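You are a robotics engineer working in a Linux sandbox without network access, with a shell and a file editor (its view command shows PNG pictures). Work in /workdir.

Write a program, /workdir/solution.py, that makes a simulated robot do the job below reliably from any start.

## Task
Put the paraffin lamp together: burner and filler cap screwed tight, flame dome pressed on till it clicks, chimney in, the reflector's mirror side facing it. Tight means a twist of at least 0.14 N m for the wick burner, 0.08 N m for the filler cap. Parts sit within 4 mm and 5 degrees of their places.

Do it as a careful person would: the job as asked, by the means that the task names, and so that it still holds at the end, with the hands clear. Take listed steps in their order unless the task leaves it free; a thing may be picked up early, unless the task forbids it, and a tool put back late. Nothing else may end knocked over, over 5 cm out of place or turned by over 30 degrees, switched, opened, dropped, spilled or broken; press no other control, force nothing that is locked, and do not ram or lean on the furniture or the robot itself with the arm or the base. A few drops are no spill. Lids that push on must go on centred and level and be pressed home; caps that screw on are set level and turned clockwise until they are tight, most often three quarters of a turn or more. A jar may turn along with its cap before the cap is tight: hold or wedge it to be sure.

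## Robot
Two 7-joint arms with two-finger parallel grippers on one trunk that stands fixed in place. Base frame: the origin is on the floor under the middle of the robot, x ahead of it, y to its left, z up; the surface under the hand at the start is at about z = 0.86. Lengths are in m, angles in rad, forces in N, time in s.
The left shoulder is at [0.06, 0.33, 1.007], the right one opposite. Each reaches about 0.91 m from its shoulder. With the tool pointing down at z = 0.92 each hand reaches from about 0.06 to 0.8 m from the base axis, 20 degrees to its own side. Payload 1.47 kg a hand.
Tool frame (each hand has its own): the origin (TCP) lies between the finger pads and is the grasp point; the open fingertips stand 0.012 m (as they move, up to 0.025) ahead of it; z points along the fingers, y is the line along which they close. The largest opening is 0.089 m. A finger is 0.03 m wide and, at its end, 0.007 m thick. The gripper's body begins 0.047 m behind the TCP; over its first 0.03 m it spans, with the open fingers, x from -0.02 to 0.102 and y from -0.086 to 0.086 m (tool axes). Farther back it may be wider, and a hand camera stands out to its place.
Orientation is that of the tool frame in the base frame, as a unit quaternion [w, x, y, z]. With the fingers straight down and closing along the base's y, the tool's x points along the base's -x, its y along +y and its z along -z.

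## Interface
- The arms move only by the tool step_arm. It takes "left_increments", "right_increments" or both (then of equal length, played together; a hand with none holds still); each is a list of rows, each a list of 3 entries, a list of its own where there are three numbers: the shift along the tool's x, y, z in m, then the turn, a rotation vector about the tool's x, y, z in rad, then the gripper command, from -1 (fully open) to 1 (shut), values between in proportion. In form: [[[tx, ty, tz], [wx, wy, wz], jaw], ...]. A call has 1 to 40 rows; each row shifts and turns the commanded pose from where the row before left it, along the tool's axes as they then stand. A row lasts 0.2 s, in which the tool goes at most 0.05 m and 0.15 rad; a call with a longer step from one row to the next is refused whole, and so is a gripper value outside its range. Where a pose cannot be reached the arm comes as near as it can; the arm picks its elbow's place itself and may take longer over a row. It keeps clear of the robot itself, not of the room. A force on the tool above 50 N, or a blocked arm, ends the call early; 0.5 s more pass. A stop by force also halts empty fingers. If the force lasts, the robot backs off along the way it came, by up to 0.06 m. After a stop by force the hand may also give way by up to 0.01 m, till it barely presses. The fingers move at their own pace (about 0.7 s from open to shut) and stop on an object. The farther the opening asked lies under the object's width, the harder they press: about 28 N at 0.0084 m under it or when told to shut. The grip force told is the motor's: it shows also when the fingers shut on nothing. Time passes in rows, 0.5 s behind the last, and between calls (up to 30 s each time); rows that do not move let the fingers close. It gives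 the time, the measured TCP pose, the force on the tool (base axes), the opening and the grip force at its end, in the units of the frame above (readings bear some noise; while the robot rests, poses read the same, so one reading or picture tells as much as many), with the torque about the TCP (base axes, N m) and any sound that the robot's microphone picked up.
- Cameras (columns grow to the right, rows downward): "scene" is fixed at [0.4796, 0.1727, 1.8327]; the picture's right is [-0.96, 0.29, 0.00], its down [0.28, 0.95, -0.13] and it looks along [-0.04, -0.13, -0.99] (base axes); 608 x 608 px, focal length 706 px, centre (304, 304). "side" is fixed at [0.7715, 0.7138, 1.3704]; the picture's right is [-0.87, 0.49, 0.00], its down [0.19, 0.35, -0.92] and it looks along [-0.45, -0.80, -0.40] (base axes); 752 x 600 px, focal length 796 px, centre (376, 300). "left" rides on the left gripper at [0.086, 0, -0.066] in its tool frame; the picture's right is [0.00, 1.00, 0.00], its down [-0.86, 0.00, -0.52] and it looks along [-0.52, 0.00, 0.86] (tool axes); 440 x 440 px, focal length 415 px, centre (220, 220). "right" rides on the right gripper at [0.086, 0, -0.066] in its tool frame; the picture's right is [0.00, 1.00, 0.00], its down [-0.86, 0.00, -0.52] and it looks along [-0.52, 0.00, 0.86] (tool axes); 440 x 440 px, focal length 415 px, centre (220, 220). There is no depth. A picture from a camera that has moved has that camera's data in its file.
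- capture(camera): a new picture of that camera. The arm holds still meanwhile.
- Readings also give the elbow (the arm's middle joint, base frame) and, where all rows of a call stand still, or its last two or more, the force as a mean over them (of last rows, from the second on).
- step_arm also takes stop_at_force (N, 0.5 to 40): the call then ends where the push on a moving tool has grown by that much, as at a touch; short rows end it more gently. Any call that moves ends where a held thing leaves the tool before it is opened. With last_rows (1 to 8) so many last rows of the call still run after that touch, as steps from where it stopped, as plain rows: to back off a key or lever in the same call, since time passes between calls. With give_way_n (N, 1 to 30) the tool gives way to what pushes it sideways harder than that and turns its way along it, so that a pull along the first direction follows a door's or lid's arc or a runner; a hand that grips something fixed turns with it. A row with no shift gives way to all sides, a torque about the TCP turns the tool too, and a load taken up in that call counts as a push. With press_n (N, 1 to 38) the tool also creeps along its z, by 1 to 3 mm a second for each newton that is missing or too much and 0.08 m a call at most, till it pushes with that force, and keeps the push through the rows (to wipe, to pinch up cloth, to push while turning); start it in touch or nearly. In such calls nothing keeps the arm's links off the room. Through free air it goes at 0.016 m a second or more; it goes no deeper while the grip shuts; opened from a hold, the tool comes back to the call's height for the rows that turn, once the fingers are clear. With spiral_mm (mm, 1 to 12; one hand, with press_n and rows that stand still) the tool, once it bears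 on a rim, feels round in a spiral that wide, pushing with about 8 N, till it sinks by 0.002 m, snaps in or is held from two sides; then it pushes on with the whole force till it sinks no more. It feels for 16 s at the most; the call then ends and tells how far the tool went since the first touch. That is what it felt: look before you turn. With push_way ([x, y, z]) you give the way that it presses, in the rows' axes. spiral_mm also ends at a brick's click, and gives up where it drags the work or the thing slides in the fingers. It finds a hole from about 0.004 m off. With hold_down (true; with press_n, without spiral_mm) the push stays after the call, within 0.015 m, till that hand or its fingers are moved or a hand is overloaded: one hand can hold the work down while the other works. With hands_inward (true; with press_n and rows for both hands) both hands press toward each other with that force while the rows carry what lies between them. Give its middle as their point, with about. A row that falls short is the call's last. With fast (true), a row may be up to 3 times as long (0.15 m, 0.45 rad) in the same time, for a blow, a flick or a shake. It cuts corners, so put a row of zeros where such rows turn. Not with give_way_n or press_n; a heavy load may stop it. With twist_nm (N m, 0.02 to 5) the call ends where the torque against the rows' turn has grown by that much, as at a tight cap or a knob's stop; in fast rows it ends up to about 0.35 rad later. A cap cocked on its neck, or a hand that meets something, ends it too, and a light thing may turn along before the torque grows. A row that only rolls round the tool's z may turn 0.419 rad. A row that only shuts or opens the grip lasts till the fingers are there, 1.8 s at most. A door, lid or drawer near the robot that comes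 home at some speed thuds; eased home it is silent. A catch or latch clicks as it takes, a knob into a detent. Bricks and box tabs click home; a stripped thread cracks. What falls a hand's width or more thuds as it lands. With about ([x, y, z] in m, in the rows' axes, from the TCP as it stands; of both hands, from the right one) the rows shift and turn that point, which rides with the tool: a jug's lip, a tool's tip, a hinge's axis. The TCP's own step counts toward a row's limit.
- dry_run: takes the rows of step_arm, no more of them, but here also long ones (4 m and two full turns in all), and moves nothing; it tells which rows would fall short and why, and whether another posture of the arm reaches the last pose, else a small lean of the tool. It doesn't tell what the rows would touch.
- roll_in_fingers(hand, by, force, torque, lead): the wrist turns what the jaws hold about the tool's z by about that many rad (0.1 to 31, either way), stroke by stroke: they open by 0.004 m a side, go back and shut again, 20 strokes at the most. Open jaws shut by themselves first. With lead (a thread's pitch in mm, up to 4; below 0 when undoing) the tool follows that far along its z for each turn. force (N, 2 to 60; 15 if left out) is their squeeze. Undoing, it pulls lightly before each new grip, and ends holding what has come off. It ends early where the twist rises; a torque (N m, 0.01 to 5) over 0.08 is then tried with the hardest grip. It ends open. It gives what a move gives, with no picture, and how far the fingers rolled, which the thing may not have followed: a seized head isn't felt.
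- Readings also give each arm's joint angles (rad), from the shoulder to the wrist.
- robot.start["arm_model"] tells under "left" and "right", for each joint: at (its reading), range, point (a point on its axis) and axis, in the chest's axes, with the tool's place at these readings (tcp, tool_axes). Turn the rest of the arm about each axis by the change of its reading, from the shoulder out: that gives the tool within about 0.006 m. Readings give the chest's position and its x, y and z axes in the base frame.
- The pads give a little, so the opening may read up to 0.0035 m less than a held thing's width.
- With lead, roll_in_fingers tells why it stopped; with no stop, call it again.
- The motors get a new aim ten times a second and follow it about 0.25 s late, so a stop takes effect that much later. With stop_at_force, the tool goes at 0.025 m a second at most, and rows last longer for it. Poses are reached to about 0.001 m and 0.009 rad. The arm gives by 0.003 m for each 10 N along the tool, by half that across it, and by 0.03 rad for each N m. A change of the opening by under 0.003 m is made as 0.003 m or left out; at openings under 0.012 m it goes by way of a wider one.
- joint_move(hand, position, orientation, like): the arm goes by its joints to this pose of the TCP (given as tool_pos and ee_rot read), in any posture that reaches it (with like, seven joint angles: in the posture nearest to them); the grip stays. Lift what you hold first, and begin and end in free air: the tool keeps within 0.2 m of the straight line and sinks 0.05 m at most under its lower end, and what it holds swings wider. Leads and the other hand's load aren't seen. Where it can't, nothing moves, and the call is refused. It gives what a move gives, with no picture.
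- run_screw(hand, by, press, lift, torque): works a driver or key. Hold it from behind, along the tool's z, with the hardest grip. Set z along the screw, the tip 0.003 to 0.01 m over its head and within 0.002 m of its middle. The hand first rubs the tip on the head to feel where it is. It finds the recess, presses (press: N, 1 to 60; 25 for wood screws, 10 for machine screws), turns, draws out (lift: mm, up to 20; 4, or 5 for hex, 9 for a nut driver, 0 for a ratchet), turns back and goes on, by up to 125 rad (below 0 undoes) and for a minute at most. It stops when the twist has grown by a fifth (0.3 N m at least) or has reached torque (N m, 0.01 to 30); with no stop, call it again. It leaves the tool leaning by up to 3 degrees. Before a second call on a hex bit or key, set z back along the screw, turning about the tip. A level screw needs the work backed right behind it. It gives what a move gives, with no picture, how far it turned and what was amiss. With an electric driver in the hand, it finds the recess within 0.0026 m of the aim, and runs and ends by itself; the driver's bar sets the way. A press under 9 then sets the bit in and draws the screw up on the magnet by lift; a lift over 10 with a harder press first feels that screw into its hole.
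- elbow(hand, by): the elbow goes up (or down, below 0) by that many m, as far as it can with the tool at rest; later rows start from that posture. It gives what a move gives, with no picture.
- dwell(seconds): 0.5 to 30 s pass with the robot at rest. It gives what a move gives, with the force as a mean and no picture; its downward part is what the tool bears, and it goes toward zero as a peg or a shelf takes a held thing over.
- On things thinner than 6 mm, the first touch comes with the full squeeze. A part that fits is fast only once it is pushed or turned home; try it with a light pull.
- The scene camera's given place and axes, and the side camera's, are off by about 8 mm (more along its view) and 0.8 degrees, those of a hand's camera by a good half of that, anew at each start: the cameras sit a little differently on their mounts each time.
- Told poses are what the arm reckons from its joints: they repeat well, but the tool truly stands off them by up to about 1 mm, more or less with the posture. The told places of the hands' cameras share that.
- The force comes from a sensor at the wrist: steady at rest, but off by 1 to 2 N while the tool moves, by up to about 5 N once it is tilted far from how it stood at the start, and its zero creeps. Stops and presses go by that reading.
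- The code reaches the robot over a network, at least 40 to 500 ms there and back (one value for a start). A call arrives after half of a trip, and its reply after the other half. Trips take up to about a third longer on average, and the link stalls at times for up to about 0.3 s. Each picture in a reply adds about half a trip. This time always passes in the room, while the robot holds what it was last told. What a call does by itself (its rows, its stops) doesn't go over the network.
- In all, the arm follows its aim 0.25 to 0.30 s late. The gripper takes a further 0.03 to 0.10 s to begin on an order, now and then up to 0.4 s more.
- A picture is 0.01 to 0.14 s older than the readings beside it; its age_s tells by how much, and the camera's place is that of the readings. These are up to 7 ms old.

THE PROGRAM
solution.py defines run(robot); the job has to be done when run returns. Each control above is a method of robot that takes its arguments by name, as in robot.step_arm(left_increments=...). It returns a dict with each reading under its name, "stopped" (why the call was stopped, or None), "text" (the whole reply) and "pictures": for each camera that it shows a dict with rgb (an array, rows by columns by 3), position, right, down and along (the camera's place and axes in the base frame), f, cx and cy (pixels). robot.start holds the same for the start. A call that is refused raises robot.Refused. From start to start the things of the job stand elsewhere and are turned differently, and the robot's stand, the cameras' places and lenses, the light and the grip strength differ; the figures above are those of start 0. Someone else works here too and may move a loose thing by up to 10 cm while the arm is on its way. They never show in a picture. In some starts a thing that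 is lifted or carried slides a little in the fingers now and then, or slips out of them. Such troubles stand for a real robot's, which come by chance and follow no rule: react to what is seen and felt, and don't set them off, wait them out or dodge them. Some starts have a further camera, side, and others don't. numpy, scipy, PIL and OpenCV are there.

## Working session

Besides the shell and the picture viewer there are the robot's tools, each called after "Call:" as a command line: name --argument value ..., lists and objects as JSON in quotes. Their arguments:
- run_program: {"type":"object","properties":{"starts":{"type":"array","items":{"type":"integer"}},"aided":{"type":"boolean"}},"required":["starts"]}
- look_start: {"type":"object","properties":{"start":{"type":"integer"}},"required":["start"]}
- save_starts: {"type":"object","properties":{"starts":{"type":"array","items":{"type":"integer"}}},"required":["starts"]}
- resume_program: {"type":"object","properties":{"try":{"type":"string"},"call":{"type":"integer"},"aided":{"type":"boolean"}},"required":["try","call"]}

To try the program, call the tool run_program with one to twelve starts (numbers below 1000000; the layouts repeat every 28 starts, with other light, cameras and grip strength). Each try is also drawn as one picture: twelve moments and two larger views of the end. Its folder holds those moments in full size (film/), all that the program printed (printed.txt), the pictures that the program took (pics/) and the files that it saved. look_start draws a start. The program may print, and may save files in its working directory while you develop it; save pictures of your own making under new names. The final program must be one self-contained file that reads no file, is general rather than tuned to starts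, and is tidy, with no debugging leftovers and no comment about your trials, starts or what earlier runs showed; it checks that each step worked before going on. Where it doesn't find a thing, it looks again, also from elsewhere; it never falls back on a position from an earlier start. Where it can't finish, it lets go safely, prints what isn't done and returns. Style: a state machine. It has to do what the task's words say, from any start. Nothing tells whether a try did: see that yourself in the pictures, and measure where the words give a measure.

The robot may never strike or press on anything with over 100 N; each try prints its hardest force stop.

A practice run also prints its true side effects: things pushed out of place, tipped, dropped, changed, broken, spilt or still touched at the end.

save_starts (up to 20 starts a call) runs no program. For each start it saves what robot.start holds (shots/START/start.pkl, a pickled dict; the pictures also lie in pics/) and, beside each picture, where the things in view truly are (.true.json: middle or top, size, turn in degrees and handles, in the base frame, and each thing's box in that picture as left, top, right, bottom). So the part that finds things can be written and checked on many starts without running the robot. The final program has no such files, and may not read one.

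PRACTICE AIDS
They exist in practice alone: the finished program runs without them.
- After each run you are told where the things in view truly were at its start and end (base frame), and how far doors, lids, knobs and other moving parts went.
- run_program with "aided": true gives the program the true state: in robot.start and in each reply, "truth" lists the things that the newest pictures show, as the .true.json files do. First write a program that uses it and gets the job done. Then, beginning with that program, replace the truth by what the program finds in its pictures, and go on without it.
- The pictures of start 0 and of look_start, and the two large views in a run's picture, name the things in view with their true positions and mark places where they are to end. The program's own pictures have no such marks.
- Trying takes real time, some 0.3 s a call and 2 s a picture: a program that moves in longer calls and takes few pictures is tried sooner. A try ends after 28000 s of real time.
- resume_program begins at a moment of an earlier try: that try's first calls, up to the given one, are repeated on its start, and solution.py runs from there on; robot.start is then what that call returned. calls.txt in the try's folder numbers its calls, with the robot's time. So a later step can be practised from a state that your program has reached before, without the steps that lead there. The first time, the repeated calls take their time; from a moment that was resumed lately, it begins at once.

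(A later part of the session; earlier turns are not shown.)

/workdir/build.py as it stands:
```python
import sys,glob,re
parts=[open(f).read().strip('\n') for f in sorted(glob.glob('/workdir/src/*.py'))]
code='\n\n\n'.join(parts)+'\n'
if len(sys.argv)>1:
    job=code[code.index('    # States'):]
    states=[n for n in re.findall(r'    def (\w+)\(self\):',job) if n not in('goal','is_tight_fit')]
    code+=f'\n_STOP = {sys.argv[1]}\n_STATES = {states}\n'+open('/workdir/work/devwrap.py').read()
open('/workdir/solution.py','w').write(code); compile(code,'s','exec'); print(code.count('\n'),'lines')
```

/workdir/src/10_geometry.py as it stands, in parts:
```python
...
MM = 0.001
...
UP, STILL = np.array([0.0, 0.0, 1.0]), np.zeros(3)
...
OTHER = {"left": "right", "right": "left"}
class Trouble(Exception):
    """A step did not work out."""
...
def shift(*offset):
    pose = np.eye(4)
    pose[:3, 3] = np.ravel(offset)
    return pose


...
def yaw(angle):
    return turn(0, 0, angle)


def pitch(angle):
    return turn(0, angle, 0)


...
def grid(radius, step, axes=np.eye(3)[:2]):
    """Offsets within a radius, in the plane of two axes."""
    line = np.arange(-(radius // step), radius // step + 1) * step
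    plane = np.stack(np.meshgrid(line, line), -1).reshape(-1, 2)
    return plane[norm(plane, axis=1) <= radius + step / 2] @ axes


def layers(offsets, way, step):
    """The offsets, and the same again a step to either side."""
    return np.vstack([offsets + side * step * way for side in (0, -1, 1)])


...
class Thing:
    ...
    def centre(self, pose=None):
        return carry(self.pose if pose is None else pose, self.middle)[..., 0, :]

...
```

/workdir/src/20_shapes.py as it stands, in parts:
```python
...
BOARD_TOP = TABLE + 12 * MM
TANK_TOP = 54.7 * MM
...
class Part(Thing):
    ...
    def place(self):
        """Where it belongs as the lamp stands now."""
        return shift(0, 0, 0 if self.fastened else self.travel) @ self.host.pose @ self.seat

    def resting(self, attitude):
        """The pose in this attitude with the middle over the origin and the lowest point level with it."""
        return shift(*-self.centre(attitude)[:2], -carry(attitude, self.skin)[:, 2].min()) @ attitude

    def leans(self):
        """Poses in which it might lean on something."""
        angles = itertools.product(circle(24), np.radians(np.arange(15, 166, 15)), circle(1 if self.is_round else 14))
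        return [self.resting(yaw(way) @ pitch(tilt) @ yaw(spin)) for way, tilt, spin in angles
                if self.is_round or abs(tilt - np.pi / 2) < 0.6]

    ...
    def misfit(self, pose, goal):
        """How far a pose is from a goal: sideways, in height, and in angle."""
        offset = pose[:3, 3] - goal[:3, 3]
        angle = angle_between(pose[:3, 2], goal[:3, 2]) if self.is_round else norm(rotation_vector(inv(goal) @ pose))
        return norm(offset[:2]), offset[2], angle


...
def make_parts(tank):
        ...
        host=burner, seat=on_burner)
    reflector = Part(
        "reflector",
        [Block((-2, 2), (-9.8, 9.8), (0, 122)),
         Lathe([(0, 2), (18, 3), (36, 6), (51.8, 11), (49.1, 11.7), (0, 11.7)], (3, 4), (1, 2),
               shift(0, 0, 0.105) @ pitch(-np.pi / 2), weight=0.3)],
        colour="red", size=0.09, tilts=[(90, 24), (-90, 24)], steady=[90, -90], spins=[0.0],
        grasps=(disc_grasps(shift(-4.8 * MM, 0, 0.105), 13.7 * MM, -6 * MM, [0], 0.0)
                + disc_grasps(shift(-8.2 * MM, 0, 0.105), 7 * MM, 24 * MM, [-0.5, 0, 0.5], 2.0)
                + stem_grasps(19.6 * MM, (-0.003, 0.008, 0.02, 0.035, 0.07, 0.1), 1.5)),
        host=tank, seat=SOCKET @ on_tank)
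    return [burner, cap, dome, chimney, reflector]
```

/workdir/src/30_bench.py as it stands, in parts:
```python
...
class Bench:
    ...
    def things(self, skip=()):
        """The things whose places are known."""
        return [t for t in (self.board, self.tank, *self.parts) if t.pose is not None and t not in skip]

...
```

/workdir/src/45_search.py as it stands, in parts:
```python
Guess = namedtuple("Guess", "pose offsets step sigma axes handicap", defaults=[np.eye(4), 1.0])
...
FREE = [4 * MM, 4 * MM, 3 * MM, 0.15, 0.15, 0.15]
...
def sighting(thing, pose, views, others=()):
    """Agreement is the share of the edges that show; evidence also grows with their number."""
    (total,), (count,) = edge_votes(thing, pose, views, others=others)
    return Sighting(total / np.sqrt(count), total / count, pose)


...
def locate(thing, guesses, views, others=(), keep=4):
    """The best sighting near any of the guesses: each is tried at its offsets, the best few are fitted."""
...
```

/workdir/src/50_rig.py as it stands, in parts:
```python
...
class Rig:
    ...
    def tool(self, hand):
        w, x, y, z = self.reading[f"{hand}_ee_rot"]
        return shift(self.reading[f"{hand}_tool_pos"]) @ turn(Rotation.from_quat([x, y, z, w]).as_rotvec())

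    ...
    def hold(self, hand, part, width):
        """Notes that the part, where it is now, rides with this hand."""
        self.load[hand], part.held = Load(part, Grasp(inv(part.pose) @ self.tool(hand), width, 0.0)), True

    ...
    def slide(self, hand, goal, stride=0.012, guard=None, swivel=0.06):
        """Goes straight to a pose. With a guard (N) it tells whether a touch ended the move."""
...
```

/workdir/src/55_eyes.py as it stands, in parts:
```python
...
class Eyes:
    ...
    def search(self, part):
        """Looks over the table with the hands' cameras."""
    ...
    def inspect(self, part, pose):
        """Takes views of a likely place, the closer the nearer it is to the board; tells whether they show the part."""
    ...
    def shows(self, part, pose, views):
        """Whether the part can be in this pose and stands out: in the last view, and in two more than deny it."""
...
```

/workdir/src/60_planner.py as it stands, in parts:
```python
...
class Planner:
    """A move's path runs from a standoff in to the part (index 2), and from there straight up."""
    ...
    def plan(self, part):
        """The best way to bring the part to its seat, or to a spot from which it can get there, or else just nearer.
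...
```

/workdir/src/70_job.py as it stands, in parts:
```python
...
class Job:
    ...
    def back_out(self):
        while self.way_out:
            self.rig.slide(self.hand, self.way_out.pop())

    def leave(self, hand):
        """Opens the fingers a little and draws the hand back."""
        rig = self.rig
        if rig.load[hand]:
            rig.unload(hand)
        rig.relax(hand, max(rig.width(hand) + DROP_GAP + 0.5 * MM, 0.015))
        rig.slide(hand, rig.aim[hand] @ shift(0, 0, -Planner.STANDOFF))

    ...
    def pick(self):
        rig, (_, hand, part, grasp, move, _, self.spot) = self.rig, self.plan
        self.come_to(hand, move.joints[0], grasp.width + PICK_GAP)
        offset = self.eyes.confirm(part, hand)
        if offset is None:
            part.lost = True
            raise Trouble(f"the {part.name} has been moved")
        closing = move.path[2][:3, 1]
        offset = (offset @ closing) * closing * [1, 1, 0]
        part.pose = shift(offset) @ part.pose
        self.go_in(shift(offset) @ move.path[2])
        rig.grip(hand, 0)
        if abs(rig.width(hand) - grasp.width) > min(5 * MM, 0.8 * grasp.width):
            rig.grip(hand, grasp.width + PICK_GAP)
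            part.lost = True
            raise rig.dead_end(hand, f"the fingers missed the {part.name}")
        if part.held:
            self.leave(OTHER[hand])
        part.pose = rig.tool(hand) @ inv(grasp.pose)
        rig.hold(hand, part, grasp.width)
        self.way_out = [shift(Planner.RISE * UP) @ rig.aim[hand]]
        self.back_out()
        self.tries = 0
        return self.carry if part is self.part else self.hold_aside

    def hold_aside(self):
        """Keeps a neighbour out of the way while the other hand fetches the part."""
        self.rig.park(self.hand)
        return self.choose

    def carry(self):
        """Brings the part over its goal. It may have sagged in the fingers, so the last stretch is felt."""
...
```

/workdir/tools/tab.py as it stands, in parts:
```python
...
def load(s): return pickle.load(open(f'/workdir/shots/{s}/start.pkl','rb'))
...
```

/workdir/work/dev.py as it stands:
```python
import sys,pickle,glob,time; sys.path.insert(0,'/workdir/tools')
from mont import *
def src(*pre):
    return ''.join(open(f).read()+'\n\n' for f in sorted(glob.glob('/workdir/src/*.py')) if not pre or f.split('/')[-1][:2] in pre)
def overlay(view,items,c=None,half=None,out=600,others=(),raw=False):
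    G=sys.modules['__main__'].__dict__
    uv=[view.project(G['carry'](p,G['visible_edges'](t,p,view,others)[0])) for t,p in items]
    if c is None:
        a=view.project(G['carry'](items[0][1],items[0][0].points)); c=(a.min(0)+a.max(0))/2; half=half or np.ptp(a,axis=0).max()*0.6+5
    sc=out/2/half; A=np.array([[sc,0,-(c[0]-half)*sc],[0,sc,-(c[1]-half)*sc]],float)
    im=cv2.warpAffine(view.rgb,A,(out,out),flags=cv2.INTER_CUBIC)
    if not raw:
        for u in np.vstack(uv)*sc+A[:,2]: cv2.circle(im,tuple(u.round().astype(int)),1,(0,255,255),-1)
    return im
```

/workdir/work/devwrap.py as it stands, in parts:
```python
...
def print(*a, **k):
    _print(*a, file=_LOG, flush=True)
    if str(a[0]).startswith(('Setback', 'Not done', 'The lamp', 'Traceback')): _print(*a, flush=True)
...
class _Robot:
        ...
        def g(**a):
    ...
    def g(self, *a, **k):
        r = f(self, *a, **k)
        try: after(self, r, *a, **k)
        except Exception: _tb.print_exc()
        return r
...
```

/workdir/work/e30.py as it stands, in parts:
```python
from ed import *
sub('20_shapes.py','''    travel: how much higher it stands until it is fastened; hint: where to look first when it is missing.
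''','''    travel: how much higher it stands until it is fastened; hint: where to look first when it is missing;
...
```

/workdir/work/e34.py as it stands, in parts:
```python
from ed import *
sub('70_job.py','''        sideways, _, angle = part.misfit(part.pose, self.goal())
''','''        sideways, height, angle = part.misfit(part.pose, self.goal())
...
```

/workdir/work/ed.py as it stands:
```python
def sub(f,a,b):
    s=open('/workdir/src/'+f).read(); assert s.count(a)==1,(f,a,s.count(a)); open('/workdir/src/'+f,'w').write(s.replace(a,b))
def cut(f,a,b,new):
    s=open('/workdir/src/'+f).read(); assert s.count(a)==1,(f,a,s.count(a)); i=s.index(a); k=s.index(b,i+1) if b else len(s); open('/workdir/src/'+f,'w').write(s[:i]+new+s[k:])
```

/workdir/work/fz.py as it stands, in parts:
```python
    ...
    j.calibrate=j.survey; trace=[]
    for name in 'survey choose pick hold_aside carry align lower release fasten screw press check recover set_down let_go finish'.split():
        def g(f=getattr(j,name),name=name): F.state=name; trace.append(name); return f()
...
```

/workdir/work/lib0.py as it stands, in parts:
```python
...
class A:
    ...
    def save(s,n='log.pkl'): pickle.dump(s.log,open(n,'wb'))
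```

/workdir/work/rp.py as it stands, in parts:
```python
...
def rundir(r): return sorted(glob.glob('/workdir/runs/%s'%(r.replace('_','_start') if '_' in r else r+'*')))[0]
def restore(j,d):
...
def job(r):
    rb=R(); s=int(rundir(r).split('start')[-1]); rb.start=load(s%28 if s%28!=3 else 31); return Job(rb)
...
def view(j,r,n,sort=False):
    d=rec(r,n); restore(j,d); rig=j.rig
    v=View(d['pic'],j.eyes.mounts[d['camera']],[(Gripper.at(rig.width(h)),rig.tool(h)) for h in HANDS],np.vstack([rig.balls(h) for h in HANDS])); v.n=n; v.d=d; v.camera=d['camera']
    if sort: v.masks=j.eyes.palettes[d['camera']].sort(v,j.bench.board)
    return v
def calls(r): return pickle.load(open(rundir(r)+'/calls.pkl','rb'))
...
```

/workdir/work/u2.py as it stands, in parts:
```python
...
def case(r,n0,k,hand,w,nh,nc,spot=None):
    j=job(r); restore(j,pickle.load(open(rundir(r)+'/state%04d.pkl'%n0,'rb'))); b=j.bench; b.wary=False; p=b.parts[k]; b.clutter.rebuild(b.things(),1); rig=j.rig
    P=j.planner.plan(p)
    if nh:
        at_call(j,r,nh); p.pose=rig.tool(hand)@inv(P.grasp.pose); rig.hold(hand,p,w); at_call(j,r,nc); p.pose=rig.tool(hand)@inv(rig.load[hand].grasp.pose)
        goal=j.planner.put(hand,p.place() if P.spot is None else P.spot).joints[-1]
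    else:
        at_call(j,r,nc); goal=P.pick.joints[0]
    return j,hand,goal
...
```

```bash
cd /workdir; cp -r src work/bak/src11; echo == 160; grep -n "tank at\|Setback\|heard: [^N]" runs/027_start160/log.txt | sed 's/measure.*| tank/ tank/' | cut -c1-130; echo == 165; grep -n -B6 -A14 "reflector slipped" runs/027_start165/log.txt | cut -c1-190; echo == 167; grep -n "filler cap" runs/027_start167/log.txt | head -8 | cut -c1-170
```

```text
== 160
2:  65.6   tank at [0.5975 0.0736 0.9124] tilt 0.0 yaw 0.08
19: 267.6    tank at [0.597  0.0743 0.9124] tilt 0.0
31: 385.1    tank at [0.5963 0.0744 0.9124] tilt 0.0
40: 430.5    tank at [0.5969 0.0728 0.9123] tilt 0.0
52: 586.4    tank at [0.5965 0.0732 0.9123] tilt 0.0
61: 649.1    tank at [0.5964 0.0732 0.9123] tilt 0.0
70: 684.3    #315 step_arm stop: None heard: snap
72: 703.2    tank at [0.5971 0.0705 0.9123] tilt 0.0
81: 754.1    tank at [0.5965 0.0741 0.9123] tilt 0.0
89: 781.9    tank at [0.598  0.0709 0.9123] tilt 0.0
98: 825.3    tank at [0.5751 0.1114 0.9123] tilt 0.0
99: 842.3    tank at [0.5745 0.1113 0.9123] tilt 0.0
102:Setback: the reflector cannot be set down as it is held.
108: 903.3    tank at [0.5745 0.1113 0.9123] tilt 0.0
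114: 916.4    #417 step_arm stop: None heard: thud
133:1193.7    tank at [0.5748 0.113  0.9123] tilt 0.0
141:1221.8    tank at [0.5748 0.111  0.9123] tilt 0.0
== 165
110-1018.0 ALIGN reflector #415 (1619 s real)
111-1037.4   measure 0.36 [(417, 0.45), (422, 0.08), (427, 0.5)] misfit [31.7 26.4 11.7] at [ 0.5572 -0.0109  1.0299] tilt 11.7 | tank at [ 0.498  -0.0254  0.9123] tilt 0.0
112-1051.6   measure 0.52 [(417, 0.27), (422, 0.44), (427, 0.68), (431, 0.51)] misfit [15.4 17.3  6.2] at [ 0.5498 -0.0325  1.0224] tilt 5.7 | tank at [ 0.498  -0.0252  0.9123] tilt 0.0
113-1051.6   hold right 0.002 part in tool [-73.7  -2.7 158.4] [ 0.545  0.079 -0.834]
114-1051.6 CARRY reflector #431 (1675 s real)
115-1073.4    #436 step_arm stop: stopped in row 8 (right hand): the held thing left the tool; the commanded pose is now the measured one heard: None
116:Setback: the reflector slipped out.
117-1073.4 RECOVER reflector #436 (1700 s real)
118-1074.9 SURVEY reflector #437 (1701 s real)
119-1143.0   shows reflector False [(446, 0.45), (449, 0.25), (453, -0.02)] at [ 0.5847 -0.032   0.9166] tilt 57.3
120-1178.2   rejected reflector #457 at [ 0.555  -0.0267  1.0051] tilt 0.0
121-1268.5   shows reflector False [(461, 0.09), (464, 0.29), (470, 0.43)] at [0.6335 0.124  0.9048] tilt 71.4
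122-1304.0   shows reflector False [(461, 0.27), (464, 0.34), (470, 0.3), (473, 0.37)] at [0.6325 0.1152 0.8652] tilt 89.9
123-1304.0   rejected reflector #473 at [0.599  0.1289 0.9504] tilt 0.0
124-1396.3   shows reflector False [(480, 0.63), (484, 0.01), (487, 0.26)] at [0.613  0.0022 0.9759] tilt 59.5
125-1431.9   shows reflector False [(480, 0.65), (484, 0.02), (487, 0.25), (490, 0.2)] at [0.6125 0.0017 0.9751] tilt 58.9
126-1431.9   rejected reflector #490 at [0.5879 0.0075 0.9338] tilt 102.1
127-1486.5   rejected reflector #498 at [ 0.5368 -0.0283  0.933 ] tilt 92.7
128-1584.9   shows reflector False [(503, 0.53), (507, 0.13), (511, 0.19)] at [ 0.3936 -0.0465  0.9112] tilt 88.4
129-1622.2   shows reflector False [(503, 0.55), (507, 0.25), (511, 0.07), (515, 0.19)] at [ 0.3941 -0.0488  0.9024] tilt 71.0
130-1622.2   rejected reflector #515 at [ 0.4129 -0.0421  0.879 ] tilt 89.3
== 167
11: 234.2   shows filler cap False [(86, 0.52), (90, 0.25)] at [0.6818 0.1167 0.8814] tilt 158.8
12: 241.9   shows filler cap False [(86, 0.44), (90, 0.35), (94, 0.19)] at [0.6811 0.1134 0.8811] tilt 177.2
13: 252.8   shows filler cap False [(86, 0.43), (90, 0.36), (94, 0.17), (97, 0.33)] at [0.6814 0.1137 0.8809] tilt 178.0
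14: 252.8   rejected filler cap #97 at [0.6836 0.1129 0.881 ] tilt 180.0
15: 280.3   shows filler cap False [(101, 0.52), (106, 0.17)] at [ 0.6138 -0.4187  0.8691] tilt 90.4
16: 286.7   shows filler cap False [(101, 0.52), (106, 0.09), (109, 0.08)] at [ 0.6332 -0.4435  0.8743] tilt 91.1
17: 294.1   shows filler cap False [(101, 0.52), (106, 0.16), (109, -0.03), (112, 0.22)] at [ 0.6137 -0.4183  0.8701] tilt 90.5
18: 294.1   rejected filler cap #112 at [ 0.6145 -0.4508  0.8725] tilt 92.8
```

```bash
cd /workdir && python - <<'E'
from PIL import Image
a=Image.open('runs/027_start165/film.png').crop((120,600,520,1000)).resize((600,600),Image.LANCZOS); b=Image.open('runs/027_start160/film.png').crop((120,600,520,1000)).resize((600,600),Image.LANCZOS)
W=Image.new('RGB',(1200,600)); W.paste(a,(0,0)); W.paste(b,(600,0)); W.save('work/e27.png')
E
```

```text
(no output)
```

View /workdir/work/e27.png

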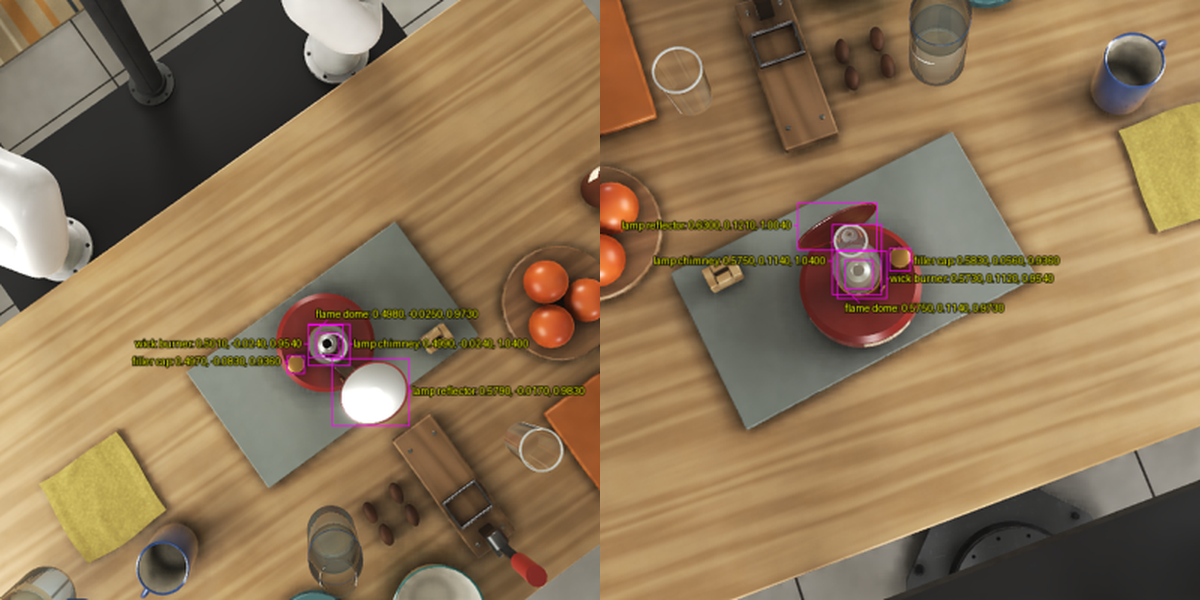

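```bash
cd /workdir/work && sed -n 90,135p ../runs/027_start160/log.txt | sed 's/| tank.*//; s/(.* s real)//' | cut -c1-165; sed -n 103,110p ../runs/027_start165/log.txt | cut -c1-150; cat > v5.py <<'E'
from rp import *
for r,a,b_ in (('027_160',366,384),('027_165',410,437)):
    print(r)
    for n,k,arg,o in calls(r):
        if a<=n<=b_ and k!='dwell':
            h=arg.get('hand') or ('left' if 'left_increments' in arg else 'right')
            print(n,k[:5],h[0],np.round(o[h+'_tool_pos'],3),np.round(o[h+'_wrist_force'],1),o[h+'_gripper_width'])
E
python v5.py
```

```text
 781.9 SURVEY chimney #365 
 791.0 CHOOSE reflector #369 
 791.0   plan ('left', 2.3, 'tool tilt 45', 'lean 45', 0.0137, None)
 791.0 PICK reflector #369 
 798.2   confirm #374 [0.8 0.  0.1] at [0.6951 0.2291 0.9505] tilt 1.2
 803.4   hold left 0.0134 part in tool [-74.2  -4.8  93.2] [ 0.707  0.    -0.707]
 806.0 CARRY reflector #379 
 812.8 ALIGN reflector #382 
 825.3   measure 0.41 [(384, 0.34), (388, 0.15), (391, 0.63)] misfit [94.6 29.8 26.2] at [0.6547 0.0559 1.028 ] tilt 24.1 
 842.3   measure 0.7 [(384, 0.57), (388, 0.73), (391, 0.68), (395, 0.73)] misfit [104.5  13.6  24.3] at [0.655  0.0442 1.014 ] tilt 20.3 
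 842.3   hold left 0.0061 part in tool [-61.7  -4.1 150.3] [ 0.417 -0.031 -0.908]
 842.3 CARRY reflector #395 
Setback: the reflector cannot be set down as it is held.
 842.3 RECOVER reflector #395 
 842.3 SURVEY reflector #395 
 842.3 SET_DOWN reflector #395 
 842.3 CARRY reflector #395 
 864.3 ALIGN reflector #399 
 903.3   measure 0.74 [(401, 0.66), (407, 0.7), (413, 0.76)] misfit [ 5.9 48.   0.4] at [0.6957 0.2301 0.9985] tilt 0.4 
 903.3   hold left 0.0061 part in tool [-61.2  -1.5 147. ] [ 0.415 -0.038 -0.909]
 903.3 LOWER reflector #413 
 913.4    #415 step_arm stop: TOUCH heard: None
 913.4 RELEASE reflector #415 
 913.4   height 2.3 [-0.1  0.   1.3]
 916.4    #417 step_arm stop: None heard: thud
 916.4 SURVEY reflector #417 
 983.5   shows reflector False [(428, 0.5), (432, 0.49), (435, 0.35)] at [0.6742 0.255  0.903 ] tilt 80.3
1022.2   shows reflector False [(428, 0.5), (432, 0.48), (435, 0.44), (441, 0.41)] at [0.6746 0.2547 0.9026] tilt 80.4
1022.2   rejected reflector #441 at [0.6982 0.2286 0.9504] tilt 0.0
1106.0   shows reflector True [(446, 0.76), (450, 0.82), (453, 0.8)] at [0.6159 0.27   0.8933] tilt 99.7
1106.0 CHOOSE reflector #453 
1106.0   plan ('left', 7.5, 'tool tilt 10', 'lean 90', 0.0196, array([0.38, 0.15, 1.  ]))
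1106.0 PICK reflector #453 
1141.2   confirm #457 [-0.4  0.   1. ] at [0.6159 0.27   0.8933] tilt 99.7
1146.9   hold left 0.0198 part in tool [-3. -0. 17.] [-1. -0.  0.]
1148.3 CARRY reflector #461 
1151.2 CHOOSE reflector #463 
1151.2   plan ('right', 1.2, 'tool tilt 72', 'lean 60', 0.0137, None)
1151.2 PICK reflector #463 
1158.4   confirm #468 [ 2.6 -3.5 -0.1] at [0.3341 0.1048 1.0895] tilt 51.7
1166.9   hold right 0.0134 part in tool [90.9 -4.8 71.5] [-0.866 -0.    -0.5  ]
1168.3 CARRY reflector #474 
1179.1 ALIGN reflector #478 
1193.7   measure 0.65 [(480, 0.81), (484, 0.37), (488, 0.54)] misfit [ 1.1 45.8  0.8] at [0.6311 0.1223 1.0508] tilt 0.5 
1193.7   hold right 0.0134 part in tool [88.5 -5.5 73.5] [-0.864  0.006 -0.503]
1193.7 LOWER reflector #488 
 982.2 SURVEY chimney #397 (1588 s real)
 990.8 CHOOSE reflector #401 (1595 s real)
 990.8   plan ('right', 3.0, 'tool tilt 30', 'lean 30', 0.007, None)
 990.8 PICK reflector #401 (1595 s real)
1000.9   confirm #407 [ 2.3 -0.2 -0. ] at [0.5947 0.1285 0.9507] tilt 1.8
1008.0   hold right 0.0068 part in tool [-52.5   8.2 139.7] [ 0.5    0.    -0.866]
1011.0 CARRY reflector #412 (1611 s real)
1018.0 ALIGN reflector #415 (1619 s real)
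027_160
366 joint r [ 0.461 -0.407  1.229] [-0.3  0.7  0.3] 0.089
367 joint r [ 0.172 -0.523  1.258] [-0.1  0.4  0.1] 0.089
370 step_ l [0.171 0.524 1.258] [-0.3 -0.1  0.6] 0.0275
371 joint l [0.476 0.504 1.181] [-0.6 -0.7  0.5] 0.0275
372 joint l [0.694 0.284 1.032] [-0.4  0.   1.5] 0.0275
375 step_ l [0.695 0.286 1.033] [-0.6 -0.1  1. ] 0.0275
376 step_ l [0.695 0.243 0.991] [ 0.1 -0.1  1.2] 0.0275
377 step_ l [0.695 0.243 0.99 ] [ 0.7 -0.2  1.2] 0.0134
378 step_ l [0.695 0.243 1.036] [-0.1 -0.3  0.6] 0.0064
380 joint l [0.61  0.398 1.084] [-0.1 -0.4  1. ] 0.0061
381 joint l [0.657 0.081 1.129] [-0.6 -0.5  0.3] 0.0061
382 step_ l [0.657 0.079 1.09 ] [-0.5  0.1  0.7] 0.0061
027_165
410 step_ r [0.591 0.105 1.019] [ 0.2 -0.3 -0.5] 0.0068
411 step_ r [0.592 0.104 1.064] [ 0.4 -0.1 -1.1] 0.002
413 joint r [0.54  0.137 1.084] [ 0.1 -0.2 -0.9] 0.002
414 joint r [ 0.552 -0.053  1.159] [ 0.  -0.2 -1.1] 0.002
415 step_ r [ 0.551 -0.052  1.118] [ 0.3 -0.2 -1.1] 0.002
418 joint l [0.402 0.42  1.204] [ 0.3 -1.1  0.6] 0.0887
419 joint l [0.423 0.045 1.152] [ 0.5 -0.2  2.6] 0.0887
420 joint l [ 0.41  -0.027  1.115] [ 0.1 -0.1  2.7] 0.0887
423 joint l [0.415 0.147 1.096] [ 0.8 -0.2  1.1] 0.0887
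424 joint l [0.452 0.14  1.042] [ 1.6  0.  -2.4] 0.0887
425 joint l [0.598 0.214 1.099] [ 1.5 -0.4 -0.7] 0.0887
428 joint l [0.519 0.123 1.088] [ 1.6  0.2 -1.3] 0.0887
429 joint l [0.453 0.075 1.114] [1.4 0.2 0.4] 0.0887
432 joint l [0.434 0.364 1.187] [1.1 0.1 0.5] 0.0887
433 joint l [0.17  0.524 1.258] [ 1.  -0.9 -0.8] 0.0887
434 joint r [ 0.55  -0.052  1.143] [ 0.2 -0.3 -1.3] 0.002
435 joint r [ 0.547 -0.051  1.184] [ 0.1 -0.1 -1.1] 0.002
436 step_ r [ 0.547 -0.051  1.146] [ 0.2 -0.2 -1.1] 0.0
437 step_ r [ 0.547 -0.051  1.146] [ 0.3  0.  -0.9] 0.0148
```

```bash
cd /workdir/work && python - <<'E'
from ed import *
cut('70_job.py','''        if part.held:
            self.leave(OTHER[hand])
''','    def hold_aside(self):','''        return self.lift

    def lift(self):
        """Takes the part up, or over from the other hand. If it is felt to slide, it is put back for a new grasp."""
        rig, (_, hand, part, grasp, *_) = self.rig, self.plan
        handed_over, low, width = part.held, rig.aim[hand], rig.width(hand)
        if handed_over:
            self.leave(OTHER[hand])
        part.pose = rig.tool(hand) @ inv(grasp.pose)
        rig.hold(hand, part, grasp.width)
        self.way_out, self.tries = [shift(Planner.RISE * UP) @ low], 0
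        self.back_out()
        if rig.width(hand) < width - 3 * MM and not handed_over:
            rig.slide(hand, low, 0.003, self.TOUCH)
            self.leave(hand)
            part.lost = True
            raise Trouble(f"the {part.name} slid in the fingers")
        return self.carry if part is self.part else self.hold_aside

''')
E
cat > v6.py <<'E'
from rp import *
for n,k,arg,o in calls('027_160'):
    if 414<=n<=417: print(n,np.round(o['left_tool_pos'],3),np.round(o['left_wrist_force'],1),o['left_gripper_width'])
r='027_165'; j=job(r); b=j.bench; p=b.parts[4]
V=[view(j,r,n,True) for n in (446,449,453,457,480,484,487,490)]; O=b.things([p])
G=[]
for y in np.radians(np.arange(-20,21,5)):
  for t in np.radians(np.arange(40,76,4)):
    for s in np.radians(np.arange(-20,21,5)):
        A=yaw(y)@pitch(t)@yaw(s); G.append(Guess(shift(0.58,-0.017,BOARD_TOP+TANK_TOP)@p.resting(A),layers(grid(0.02,0.003),UP,0.004),0.003,FREE))
s=locate(p,G,V,O,keep=10); print(s[:2],p.centre(s.pose)); print(s.pose); print([round(sighting(p,s.pose,[v],O).agreement,2) for v in V]); np.save('true165.npy',s.pose)
print(j.eyes.shows(p,s.pose,V[4:7]),j.eyes.shows(p,s.pose,V[:3]),'lowest',carry(s.pose,p.skin)[:,2].min())
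restore(j,pickle.load(open(rundir(r)+'/state0401.pkl','rb'))); b.wary=False; p.pose=s.pose; P=j.planner.plan(p); print(P and (P.cost,P.hand,P.grasp.width,P.spot))
E
OMP_NUM_THREADS=1 python v6.py
```

```text
414 [0.698 0.234 1.072] [-0.9  0.2  1.2] 0.0061
415 [0.698 0.234 1.033] [-0.1  0.   1.3] 0.0061
416 [0.698 0.234 1.033] [-0.6 -0.5  0.9] 0.0147
417 [0.696 0.26  1.088] [-1.   0.   1.1] 0.0147
(np.float64(25.69805366372335), np.float64(0.694541990911442)) [ 0.5783 -0.018   0.9835]
[[ 0.6652 -0.105   0.7392  0.5235]
 [-0.0139  0.9882  0.1528 -0.0301]
 [-0.7465 -0.1119  0.6559  0.9284]
 [ 0.      0.      0.      1.    ]]
[np.float64(0.67), np.float64(0.55), np.float64(0.66), np.float64(0.72), np.float64(0.71), np.float64(0.58), np.float64(0.71), np.float64(0.68)]
True True lowest 0.9258587302145205
(np.float64(1.1592075322799795), 'left', 0.0137, None)
```

```bash
cd /workdir/work && python - <<'E'
from ed import *
sub('20_shapes.py',"if self.is_round or abs(tilt - np.pi / 2) < 0.6]","if self.is_round or tilt < 2.2]")
E
cat > v7.py <<'E'
from rp import *
r='027_165'; j=job(r); b=j.bench; p=b.parts[4]; true=np.load('true165.npy')
for ns,c in (((446,449,453,457),[0.555,-0.0267,1.0051]),((480,484,487,490),[0.5879,0.0075,0.9338])):
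    V=[view(j,r,n,True) for n in ns]; it=iter(V); j.eyes.visit=lambda *a,**k: next(it); p.hint=p.place(); t0=time.time()
    ok=j.eyes.inspect(p,shift(np.array(c)-p.middle)); print(ns,ok,ok and p.misfit(p.pose,true),'%.0f s'%(time.time()-t0),flush=True)
E
cat > v8.py <<'E'
from rp import *
import re
for d in sorted(glob.glob('/workdir/runs/02[37]_start*')):
    L=open(d+'/log.txt').read(); m=re.search(r"CHOOSE reflector #(\d+).*\n.*plan (.*)",L)
    if not m or '0.0137' in m[2]: continue
    r=d.split('/')[-1].replace('_start','_'); j=job(r); b=j.bench; p=b.parts[4]; restore(j,pickle.load(open(d+'/state%04d.pkl'%int(m[1]),'rb'))); b.wary=False
    p.grasps=[g for g in p.grasps if abs(g.width-0.0137)<1e-4]; P=j.planner.plan(p); print(r,m[2],'| deep:',P and (round(P.cost,1),P.hand,P.spot is None),flush=True)
E
export OMP_NUM_THREADS=1; python v8.py & python v7.py; wait
```

```text
023_131 ('right', 3.1, 'tool tilt 45', 'lean 45', 0.007, None) | deep: (np.float64(33.5), 'left', False)
027_165 ('right', 3.0, 'tool tilt 30', 'lean 30', 0.007, None) | deep: (np.float64(1.3), 'left', True)
(446, 449, 453, 457) True (np.float64(0.003501564078583899), np.float64(-0.0010683114911649305), np.float64(0.18779814246233367)) 94 s
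(480, 484, 487, 490) True (np.float64(0.0008890169854772231), np.float64(-0.00013752768908315005), np.float64(0.08441588189561278)) 171 s
```

```bash
cd /workdir/work && python - <<'E'
from ed import *
sub('20_shapes.py',"24 * MM, [-0.5, 0, 0.5], 2.0)","24 * MM, [-0.5, 0, 0.5], 3.0)")
E
sed -i 's/choose pick hold_aside/choose pick lift hold_aside/' fz.py; OMP_NUM_THREADS=1 timeout 200 python fz.py 7 > fz2.txt 2>&1; grep -c END fz2.txt; grep -A12 Traceback fz2.txt | head -30; cd .. && awk 'length>120 {print FILENAME": "FNR": "length}' src/*.py; cp -r src work/bak/src12; python build.py "{}"
```

```text
3
2256 lines
```

Call:
run_program --starts '[160,165,116,170,171,172,173,174,175,176]'

```text
start 160: the program ran to its end; ended at 819 s after 401 calls; force stops 0; side effects: none; picture: runs/028_start160/film.png
truly, at the start (base frame, m): lamp chimney middle [0.618, 0.204, 0.954], turned 105.0 degrees; lamp reflector middle [0.695, 0.23, 0.95], turned -90.0 degrees; filler cap middle [0.489, -0.05, 0.875], turned -103.0 degrees; wick burner middle [0.624, -0.168, 0.886], turned -97.0 degrees; flame dome middle [0.697, -0.108, 0.887], turned -113.0 degrees; lamp tank middle [0.597, 0.075, 0.913], turned -90.0 degrees; lamp board middle [0.622, 0.075, 0.88], turned -90.0 degrees; middle table drawer middle [0.45, 0.0, 0.753], slid to 0.0 (shut 0.0, open 0.312)
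truly, at the end (base frame, m): lamp chimney middle [0.598, 0.074, 1.04], turned 129.0 degrees; lamp reflector middle [0.653, 0.073, 1.004], turned -91.0 degrees; filler cap middle [0.597, 0.016, 0.936], turned 164.0 degrees; wick burner middle [0.596, 0.073, 0.954], turned -55.0 degrees; flame dome middle [0.598, 0.074, 0.973], turned -46.0 degrees
truly, parts that move: middle table drawer slides from 0 (shut) to 312 (open) mm: 0 at the start, 0 to 0 on the way, 0 at the end; nut cracker lever turns from -75 (shut) to 4 (open) degrees: -75 at the start, -75 to -75 on the way, -75 at the end; filter tap turns from 0 (shut) to 90 (open) degrees: 0 at the start, 0 to 0 on the way, 0 at the end; soda maker head turns from 0 (shut) to 80 (open) degrees: 80 at the start, 80 to 80 on the way, 80 at the end; gas button slides from 0 (shut) to 5 (open) mm: -0 at the start, -0 to -0 on the way, -0 at the end
The lamp is together.

start 165: the program ran to its end; ended at 1001 s after 430 calls; force stops 0; side effects: none; picture: runs/028_start165/film.png
truly, at the start (base frame, m): lamp chimney middle [0.479, 0.115, 0.954], turned 87.0 degrees; lamp reflector middle [0.595, 0.13, 0.95], turned -90.0 degrees; filler cap middle [0.594, -0.259, 0.875], turned 29.0 degrees; wick burner middle [0.378, -0.224, 0.892], turned 101.0 degrees; flame dome middle [0.622, -0.025, 0.887], turned 108.0 degrees; lamp tank middle [0.497, -0.025, 0.913], turned -90.0 degrees; lamp board middle [0.522, -0.025, 0.88], turned -90.0 degrees
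truly, at the end (base frame, m): lamp chimney middle [0.498, -0.025, 1.04], turned 74.0 degrees; lamp reflector middle [0.553, -0.026, 1.004], turned -91.0 degrees; filler cap middle [0.497, -0.084, 0.936], turned -158.0 degrees; wick burner middle [0.5, -0.025, 0.954], turned 103.0 degrees; flame dome middle [0.498, -0.026, 0.973], turned 22.0 degrees
truly, parts that move: nut cracker lever turns from -75 (shut) to 4 (open) degrees: -75 at the start, -75 to -75 on the way, -75 at the end; left table drawer slides from 0 (shut) to 312 (open) mm: 0 at the start, 0 to 0 on the way, 0 at the end; pressing cup slides from 0 (shut) to 82 (open) mm: -0 at the start, -0 to -0 on the way, -0 at the end
Setback: the flame dome has been moved.
The lamp is together.

start 116: the program ran to its end; ended at 896 s after 420 calls; force stops 0; side effects: none; picture: runs/028_start116/film.png
truly, at the start (base frame, m): lamp chimney middle [0.459, -0.178, 0.954], turned -5.0 degrees; lamp reflector middle [0.645, 0.13, 0.95], turned -90.0 degrees; filler cap middle [0.485, 0.112, 0.881], turned -13.0 degrees; wick burner middle [0.716, -0.122, 0.892], turned -7.0 degrees; flame dome middle [0.708, -0.215, 0.881], turned 19.0 degrees; lamp tank middle [0.547, -0.025, 0.913], turned -90.0 degrees; lamp board middle [0.572, -0.025, 0.88], turned -90.0 degrees
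truly, at the end (base frame, m): lamp chimney middle [0.55, -0.024, 1.04], turned 46.0 degrees; lamp reflector middle [0.604, -0.025, 1.004], turned -91.0 degrees; filler cap middle [0.549, -0.082, 0.936], turned 32.0 degrees; wick burner middle [0.547, -0.025, 0.954], turned -60.0 degrees; flame dome middle [0.549, -0.024, 0.973], turned -61.0 degrees
truly, parts that move: nut cracker lever turns from -75 (shut) to 4 (open) degrees: -75 at the start, -75 to -75 on the way, -75 at the end; pressing cup slides from 0 (shut) to 82 (open) mm: -0 at the start, -0 to -0 on the way, -0 at the end
The lamp is together.

start 170: the program ran to its end; ended at 897 s after 423 calls; force stops 0; side effects: none; picture: runs/028_start170/film.png
truly, at the start (base frame, m): lamp chimney middle [0.361, 0.178, 0.886], turned 86.0 degrees; lamp reflector middle [0.695, 0.18, 0.95], turned -90.0 degrees; filler cap middle [0.638, 0.213, 0.881], turned -11.0 degrees; wick burner middle [0.538, -0.214, 0.892], turned -9.0 degrees; flame dome middle [0.695, -0.211, 0.881], turned -137.0 degrees; lamp tank middle [0.597, 0.025, 0.913], turned -90.0 degrees; lamp board middle [0.622, 0.025, 0.88], turned -90.0 degrees
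truly, at the end (base frame, m): lamp chimney middle [0.597, 0.024, 1.04], turned -75.0 degrees; lamp reflector middle [0.652, 0.022, 1.004], turned -91.0 degrees; filler cap middle [0.595, -0.034, 0.937], turned -132.0 degrees; wick burner middle [0.599, 0.022, 0.954], turned 47.0 degrees; flame dome middle [0.597, 0.024, 0.973], turned -89.0 degrees
truly, parts that move: nut cracker lever turns from -75 (shut) to 4 (open) degrees: -75 at the start, -75 to -75 on the way, -75 at the end; filter tap turns from 0 (shut) to 90 (open) degrees: 0 at the start, 0 to 0 on the way, 0 at the end
The lamp is together.

start 171: the program ran to its end; ended at 1409 s after 623 calls; force stops 0; side effects: none; picture: runs/028_start171/film.png
truly, at the start (base frame, m): lamp chimney middle [0.805, 0.02, 0.887], turned -91.0 degrees; lamp reflector middle [0.645, 0.23, 0.95], turned -90.0 degrees; filler cap middle [0.691, -0.062, 0.881], turned 111.0 degrees; wick burner middle [0.545, -0.17, 0.892], turned 141.0 degrees; flame dome middle [0.642, -0.227, 0.877], turned 167.0 degrees; lamp tank middle [0.547, 0.075, 0.913], turned -90.0 degrees; lamp board middle [0.572, 0.075, 0.88], turned -90.0 degrees; wiping cloth middle [0.543, -0.383, 0.863], its own corners [[0.465, -0.299, 0.866], [0.46, -0.456, 0.863], [0.617, -0.464, 0.865], [0.622, -0.306, 0.863]], 100% lying open
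truly, at the end (base frame, m): lamp chimney middle [0.546, 0.073, 1.04], turned 44.0 degrees; lamp reflector middle [0.603, 0.073, 1.004], turned -91.0 degrees; filler cap middle [0.547, 0.015, 0.936], turned 66.0 degrees; wick burner middle [0.546, 0.076, 0.954], turned -157.0 degrees; flame dome middle [0.547, 0.073, 0.973], turned 65.0 degrees
truly, parts that move: filter tap turns from 0 (shut) to 90 (open) degrees: 0 at the start, 0 to 0 on the way, 0 at the end; nut cracker lever turns from -75 (shut) to 4 (open) degrees: -75 at the start, -75 to -75 on the way, -75 at the end; soda maker head turns from 0 (shut) to 80 (open) degrees: 80 at the start, 80 to 80 on the way, 80 at the end; pressing cup slides from 0 (shut) to 82 (open) mm: -0 at the start, -0 to -0 on the way, -0 at the end
Setback: the filler cap has been moved.
Setback: the reflector does not sit right.
Setback: the reflector has been moved.
The lamp is together.

start 172: the program ran to its end; ended at 820 s after 399 calls; force stops 0; side effects: none; picture: runs/028_start172/film.png
truly, at the start (base frame, m): lamp chimney middle [0.459, -0.178, 0.954], turned -5.0 degrees; lamp reflector middle [0.645, 0.13, 0.95], turned -90.0 degrees; filler cap middle [0.485, 0.112, 0.881], turned -13.0 degrees; wick burner middle [0.716, -0.122, 0.892], turned -7.0 degrees; flame dome middle [0.708, -0.215, 0.881], turned 19.0 degrees; lamp tank middle [0.547, -0.025, 0.913], turned -90.0 degrees; lamp board middle [0.572, -0.025, 0.88], turned -90.0 degrees; middle table drawer middle [0.4, -0.1, 0.753], slid to 0.0 (shut 0.0, open 0.312)
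truly, at the end (base frame, m): lamp chimney middle [0.548, -0.025, 1.04], turned -17.0 degrees; lamp reflector middle [0.603, -0.025, 1.004], turned -91.0 degrees; filler cap middle [0.548, -0.082, 0.936], turned 44.0 degrees; wick burner middle [0.546, -0.026, 0.954], turned -56.0 degrees; flame dome middle [0.548, -0.024, 0.973], turned -2.0 degrees
truly, parts that move: middle table drawer slides from 0 (shut) to 312 (open) mm: 0 at the start, 0 to 0 on the way, 0 at the end; left table drawer slides from 0 (shut) to 312 (open) mm: 0 at the start, 0 to 0 on the way, 0 at the end; nut cracker lever turns from -75 (shut) to 4 (open) degrees: -75 at the start, -75 to -75 on the way, -75 at the end; pressing cup slides from 0 (shut) to 82 (open) mm: -0 at the start, -0 to -0 on the way, -0 at the end
The lamp is together.

start 173: the program ran to its end; ended at 893 s after 400 calls; force stops 0; side effects: none; picture: runs/028_start173/film.png
truly, at the start (base frame, m): lamp chimney middle [0.499, 0.42, 0.887], turned -168.0 degrees; lamp reflector middle [0.595, 0.23, 0.95], turned -90.0 degrees; filler cap middle [0.655, 0.061, 0.875], turned -110.0 degrees; wick burner middle [0.607, -0.06, 0.898], turned -124.0 degrees; flame dome middle [0.573, -0.144, 0.887], turned 0.0 degrees; lamp tank middle [0.497, 0.075, 0.913], turned -90.0 degrees; lamp board middle [0.522, 0.075, 0.88], turned -90.0 degrees; wiping cloth middle [0.493, -0.383, 0.863], its own corners [[0.415, -0.299, 0.866], [0.41, -0.456, 0.863], [0.567, -0.464, 0.865], [0.572, -0.306, 0.863]], 100% lying open; mug middle [0.636, -0.347, 0.906], turned -70.0 degrees; soda bottle middle [0.76, -0.1, 0.96], turned -90.0 degrees
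truly, at the end (base frame, m): lamp chimney middle [0.498, 0.072, 1.04], turned 109.0 degrees; lamp reflector middle [0.553, 0.071, 1.004], turned -91.0 degrees; filler cap middle [0.498, 0.014, 0.937], turned -16.0 degrees; wick burner middle [0.501, 0.073, 0.954], turned 110.0 degrees; flame dome middle [0.498, 0.072, 0.973], turned 75.0 degrees
truly, parts that move: nut cracker lever turns from -75 (shut) to 4 (open) degrees: -75 at the start, -75 to -75 on the way, -75 at the end
The lamp is together.

start 174: the program ran to its end; ended at 1060 s after 506 calls; force stops 0; side effects: none; picture: runs/028_start174/film.png
truly, at the start (base frame, m): lamp chimney middle [0.457, 0.149, 0.954], turned 77.0 degrees; lamp reflector middle [0.645, 0.13, 0.95], turned -90.0 degrees; filler cap middle [0.484, -0.18, 0.881], turned 25.0 degrees; wick burner middle [0.508, -0.27, 0.886], turned -69.0 degrees; flame dome middle [0.663, -0.16, 0.887], turned 58.0 degrees; lamp tank middle [0.547, -0.025, 0.913], turned -90.0 degrees; lamp board middle [0.572, -0.025, 0.88], turned -90.0 degrees; wiping cloth middle [0.543, -0.483, 0.863], its own corners [[0.465, -0.399, 0.866], [0.46, -0.556, 0.863], [0.617, -0.564, 0.865], [0.622, -0.406, 0.863]], 100% lying open
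truly, at the end (base frame, m): lamp chimney middle [0.549, -0.025, 1.04], turned 74.0 degrees; lamp reflector middle [0.603, -0.025, 1.004], turned -91.0 degrees; filler cap middle [0.547, -0.083, 0.936], turned 16.0 degrees; wick burner middle [0.546, -0.024, 0.954], turned -115.0 degrees; flame dome middle [0.548, -0.025, 0.973], turned 27.0 degrees
truly, parts that move: nut cracker lever turns from -75 (shut) to 4 (open) degrees: -75 at the start, -75 to -75 on the way, -75 at the end; pressing cup slides from 0 (shut) to 82 (open) mm: -0 at the start, -0 to -0 on the way, -0 at the end
Setback: the wick burner slipped out.
Setback: the wick burner slipped out.
The lamp is together.

start 175: the program ran to its end; ended at 923 s after 456 calls; force stops 0; side effects: none; picture: runs/028_start175/film.png
truly, at the start (base frame, m): lamp chimney middle [0.432, 0.504, 0.887], turned -69.0 degrees; lamp reflector middle [0.645, 0.28, 0.95], turned -90.0 degrees; filler cap middle [0.581, -0.055, 0.881], turned 137.0 degrees; wick burner middle [0.49, -0.07, 0.898], turned 16.0 degrees; flame dome middle [0.65, -0.155, 0.875], turned -135.0 degrees; lamp tank middle [0.547, 0.125, 0.913], turned -90.0 degrees; lamp board middle [0.572, 0.125, 0.88], turned -90.0 degrees; middle table drawer middle [0.4, 0.05, 0.753], slid to 0.0 (shut 0.0, open 0.312)
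truly, at the end (base frame, m): lamp chimney middle [0.548, 0.124, 1.04], turned 50.0 degrees; lamp reflector middle [0.604, 0.123, 1.004], turned -91.0 degrees; filler cap middle [0.548, 0.066, 0.936], turned 15.0 degrees; wick burner middle [0.551, 0.122, 0.954], turned 57.0 degrees; flame dome middle [0.548, 0.124, 0.973], turned 131.0 degrees
truly, parts that move: middle table drawer slides from 0 (shut) to 312 (open) mm: 0 at the start, 0 to 0 on the way, 0 at the end; nut cracker lever turns from -75 (shut) to 4 (open) degrees: -75 at the start, -75 to -75 on the way, -75 at the end; filter tap turns from 0 (shut) to 90 (open) degrees: 0 at the start, 0 to 0 on the way, 0 at the end; soda maker head turns from 0 (shut) to 80 (open) degrees: 80 at the start, 80 to 80 on the way, 80 at the end; gas button slides from 0 (shut) to 5 (open) mm: -0 at the start, -0 to -0 on the way, -0 at the end; left table drawer slides from 0 (shut) to 312 (open) mm: 0 at the start, 0 to 0 on the way, 0 at the end; pressing cup slides from 0 (shut) to 82 (open) mm: -0 at the start, -0 to -0 on the way, -0 at the end
Setback: the flame dome has been moved.
The lamp is together.

start 176: the program ran to its end; ended at 883 s after 399 calls; force stops 0; side effects: none; picture: runs/028_start176/film.png
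truly, at the start (base frame, m): lamp chimney middle [0.536, 0.337, 0.954], turned 19.0 degrees; lamp reflector middle [0.645, 0.28, 0.95], turned -90.0 degrees; filler cap middle [0.628, 0.015, 0.881], turned -70.0 degrees; wick burner middle [0.581, -0.091, 0.898], turned -53.0 degrees; flame dome middle [0.677, 0.002, 0.887], turned 88.0 degrees; lamp tank middle [0.547, 0.125, 0.913], turned -90.0 degrees; coffee caddy middle [0.615, 0.67, 0.903], turned -90.0 degrees; lamp board middle [0.572, 0.125, 0.88], turned -90.0 degrees; wiping cloth middle [0.543, -0.333, 0.863], its own corners [[0.465, -0.249, 0.866], [0.46, -0.406, 0.863], [0.617, -0.414, 0.865], [0.622, -0.256, 0.863]], 100% lying open
truly, at the end (base frame, m): lamp chimney middle [0.549, 0.124, 1.04], turned -28.0 degrees; lamp reflector middle [0.604, 0.123, 1.004], turned -91.0 degrees; filler cap middle [0.548, 0.065, 0.936], turned -109.0 degrees; wick burner middle [0.548, 0.121, 0.954], turned -6.0 degrees; flame dome middle [0.549, 0.123, 0.973], turned 133.0 degrees
truly, parts that move: nut cracker lever turns from -75 (shut) to 4 (open) degrees: -75 at the start, -75 to -75 on the way, -75 at the end; pressing cup slides from 0 (shut) to 82 (open) mm: -0 at the start, -0 to -0 on the way, -0 at the end
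The lamp is together.
```

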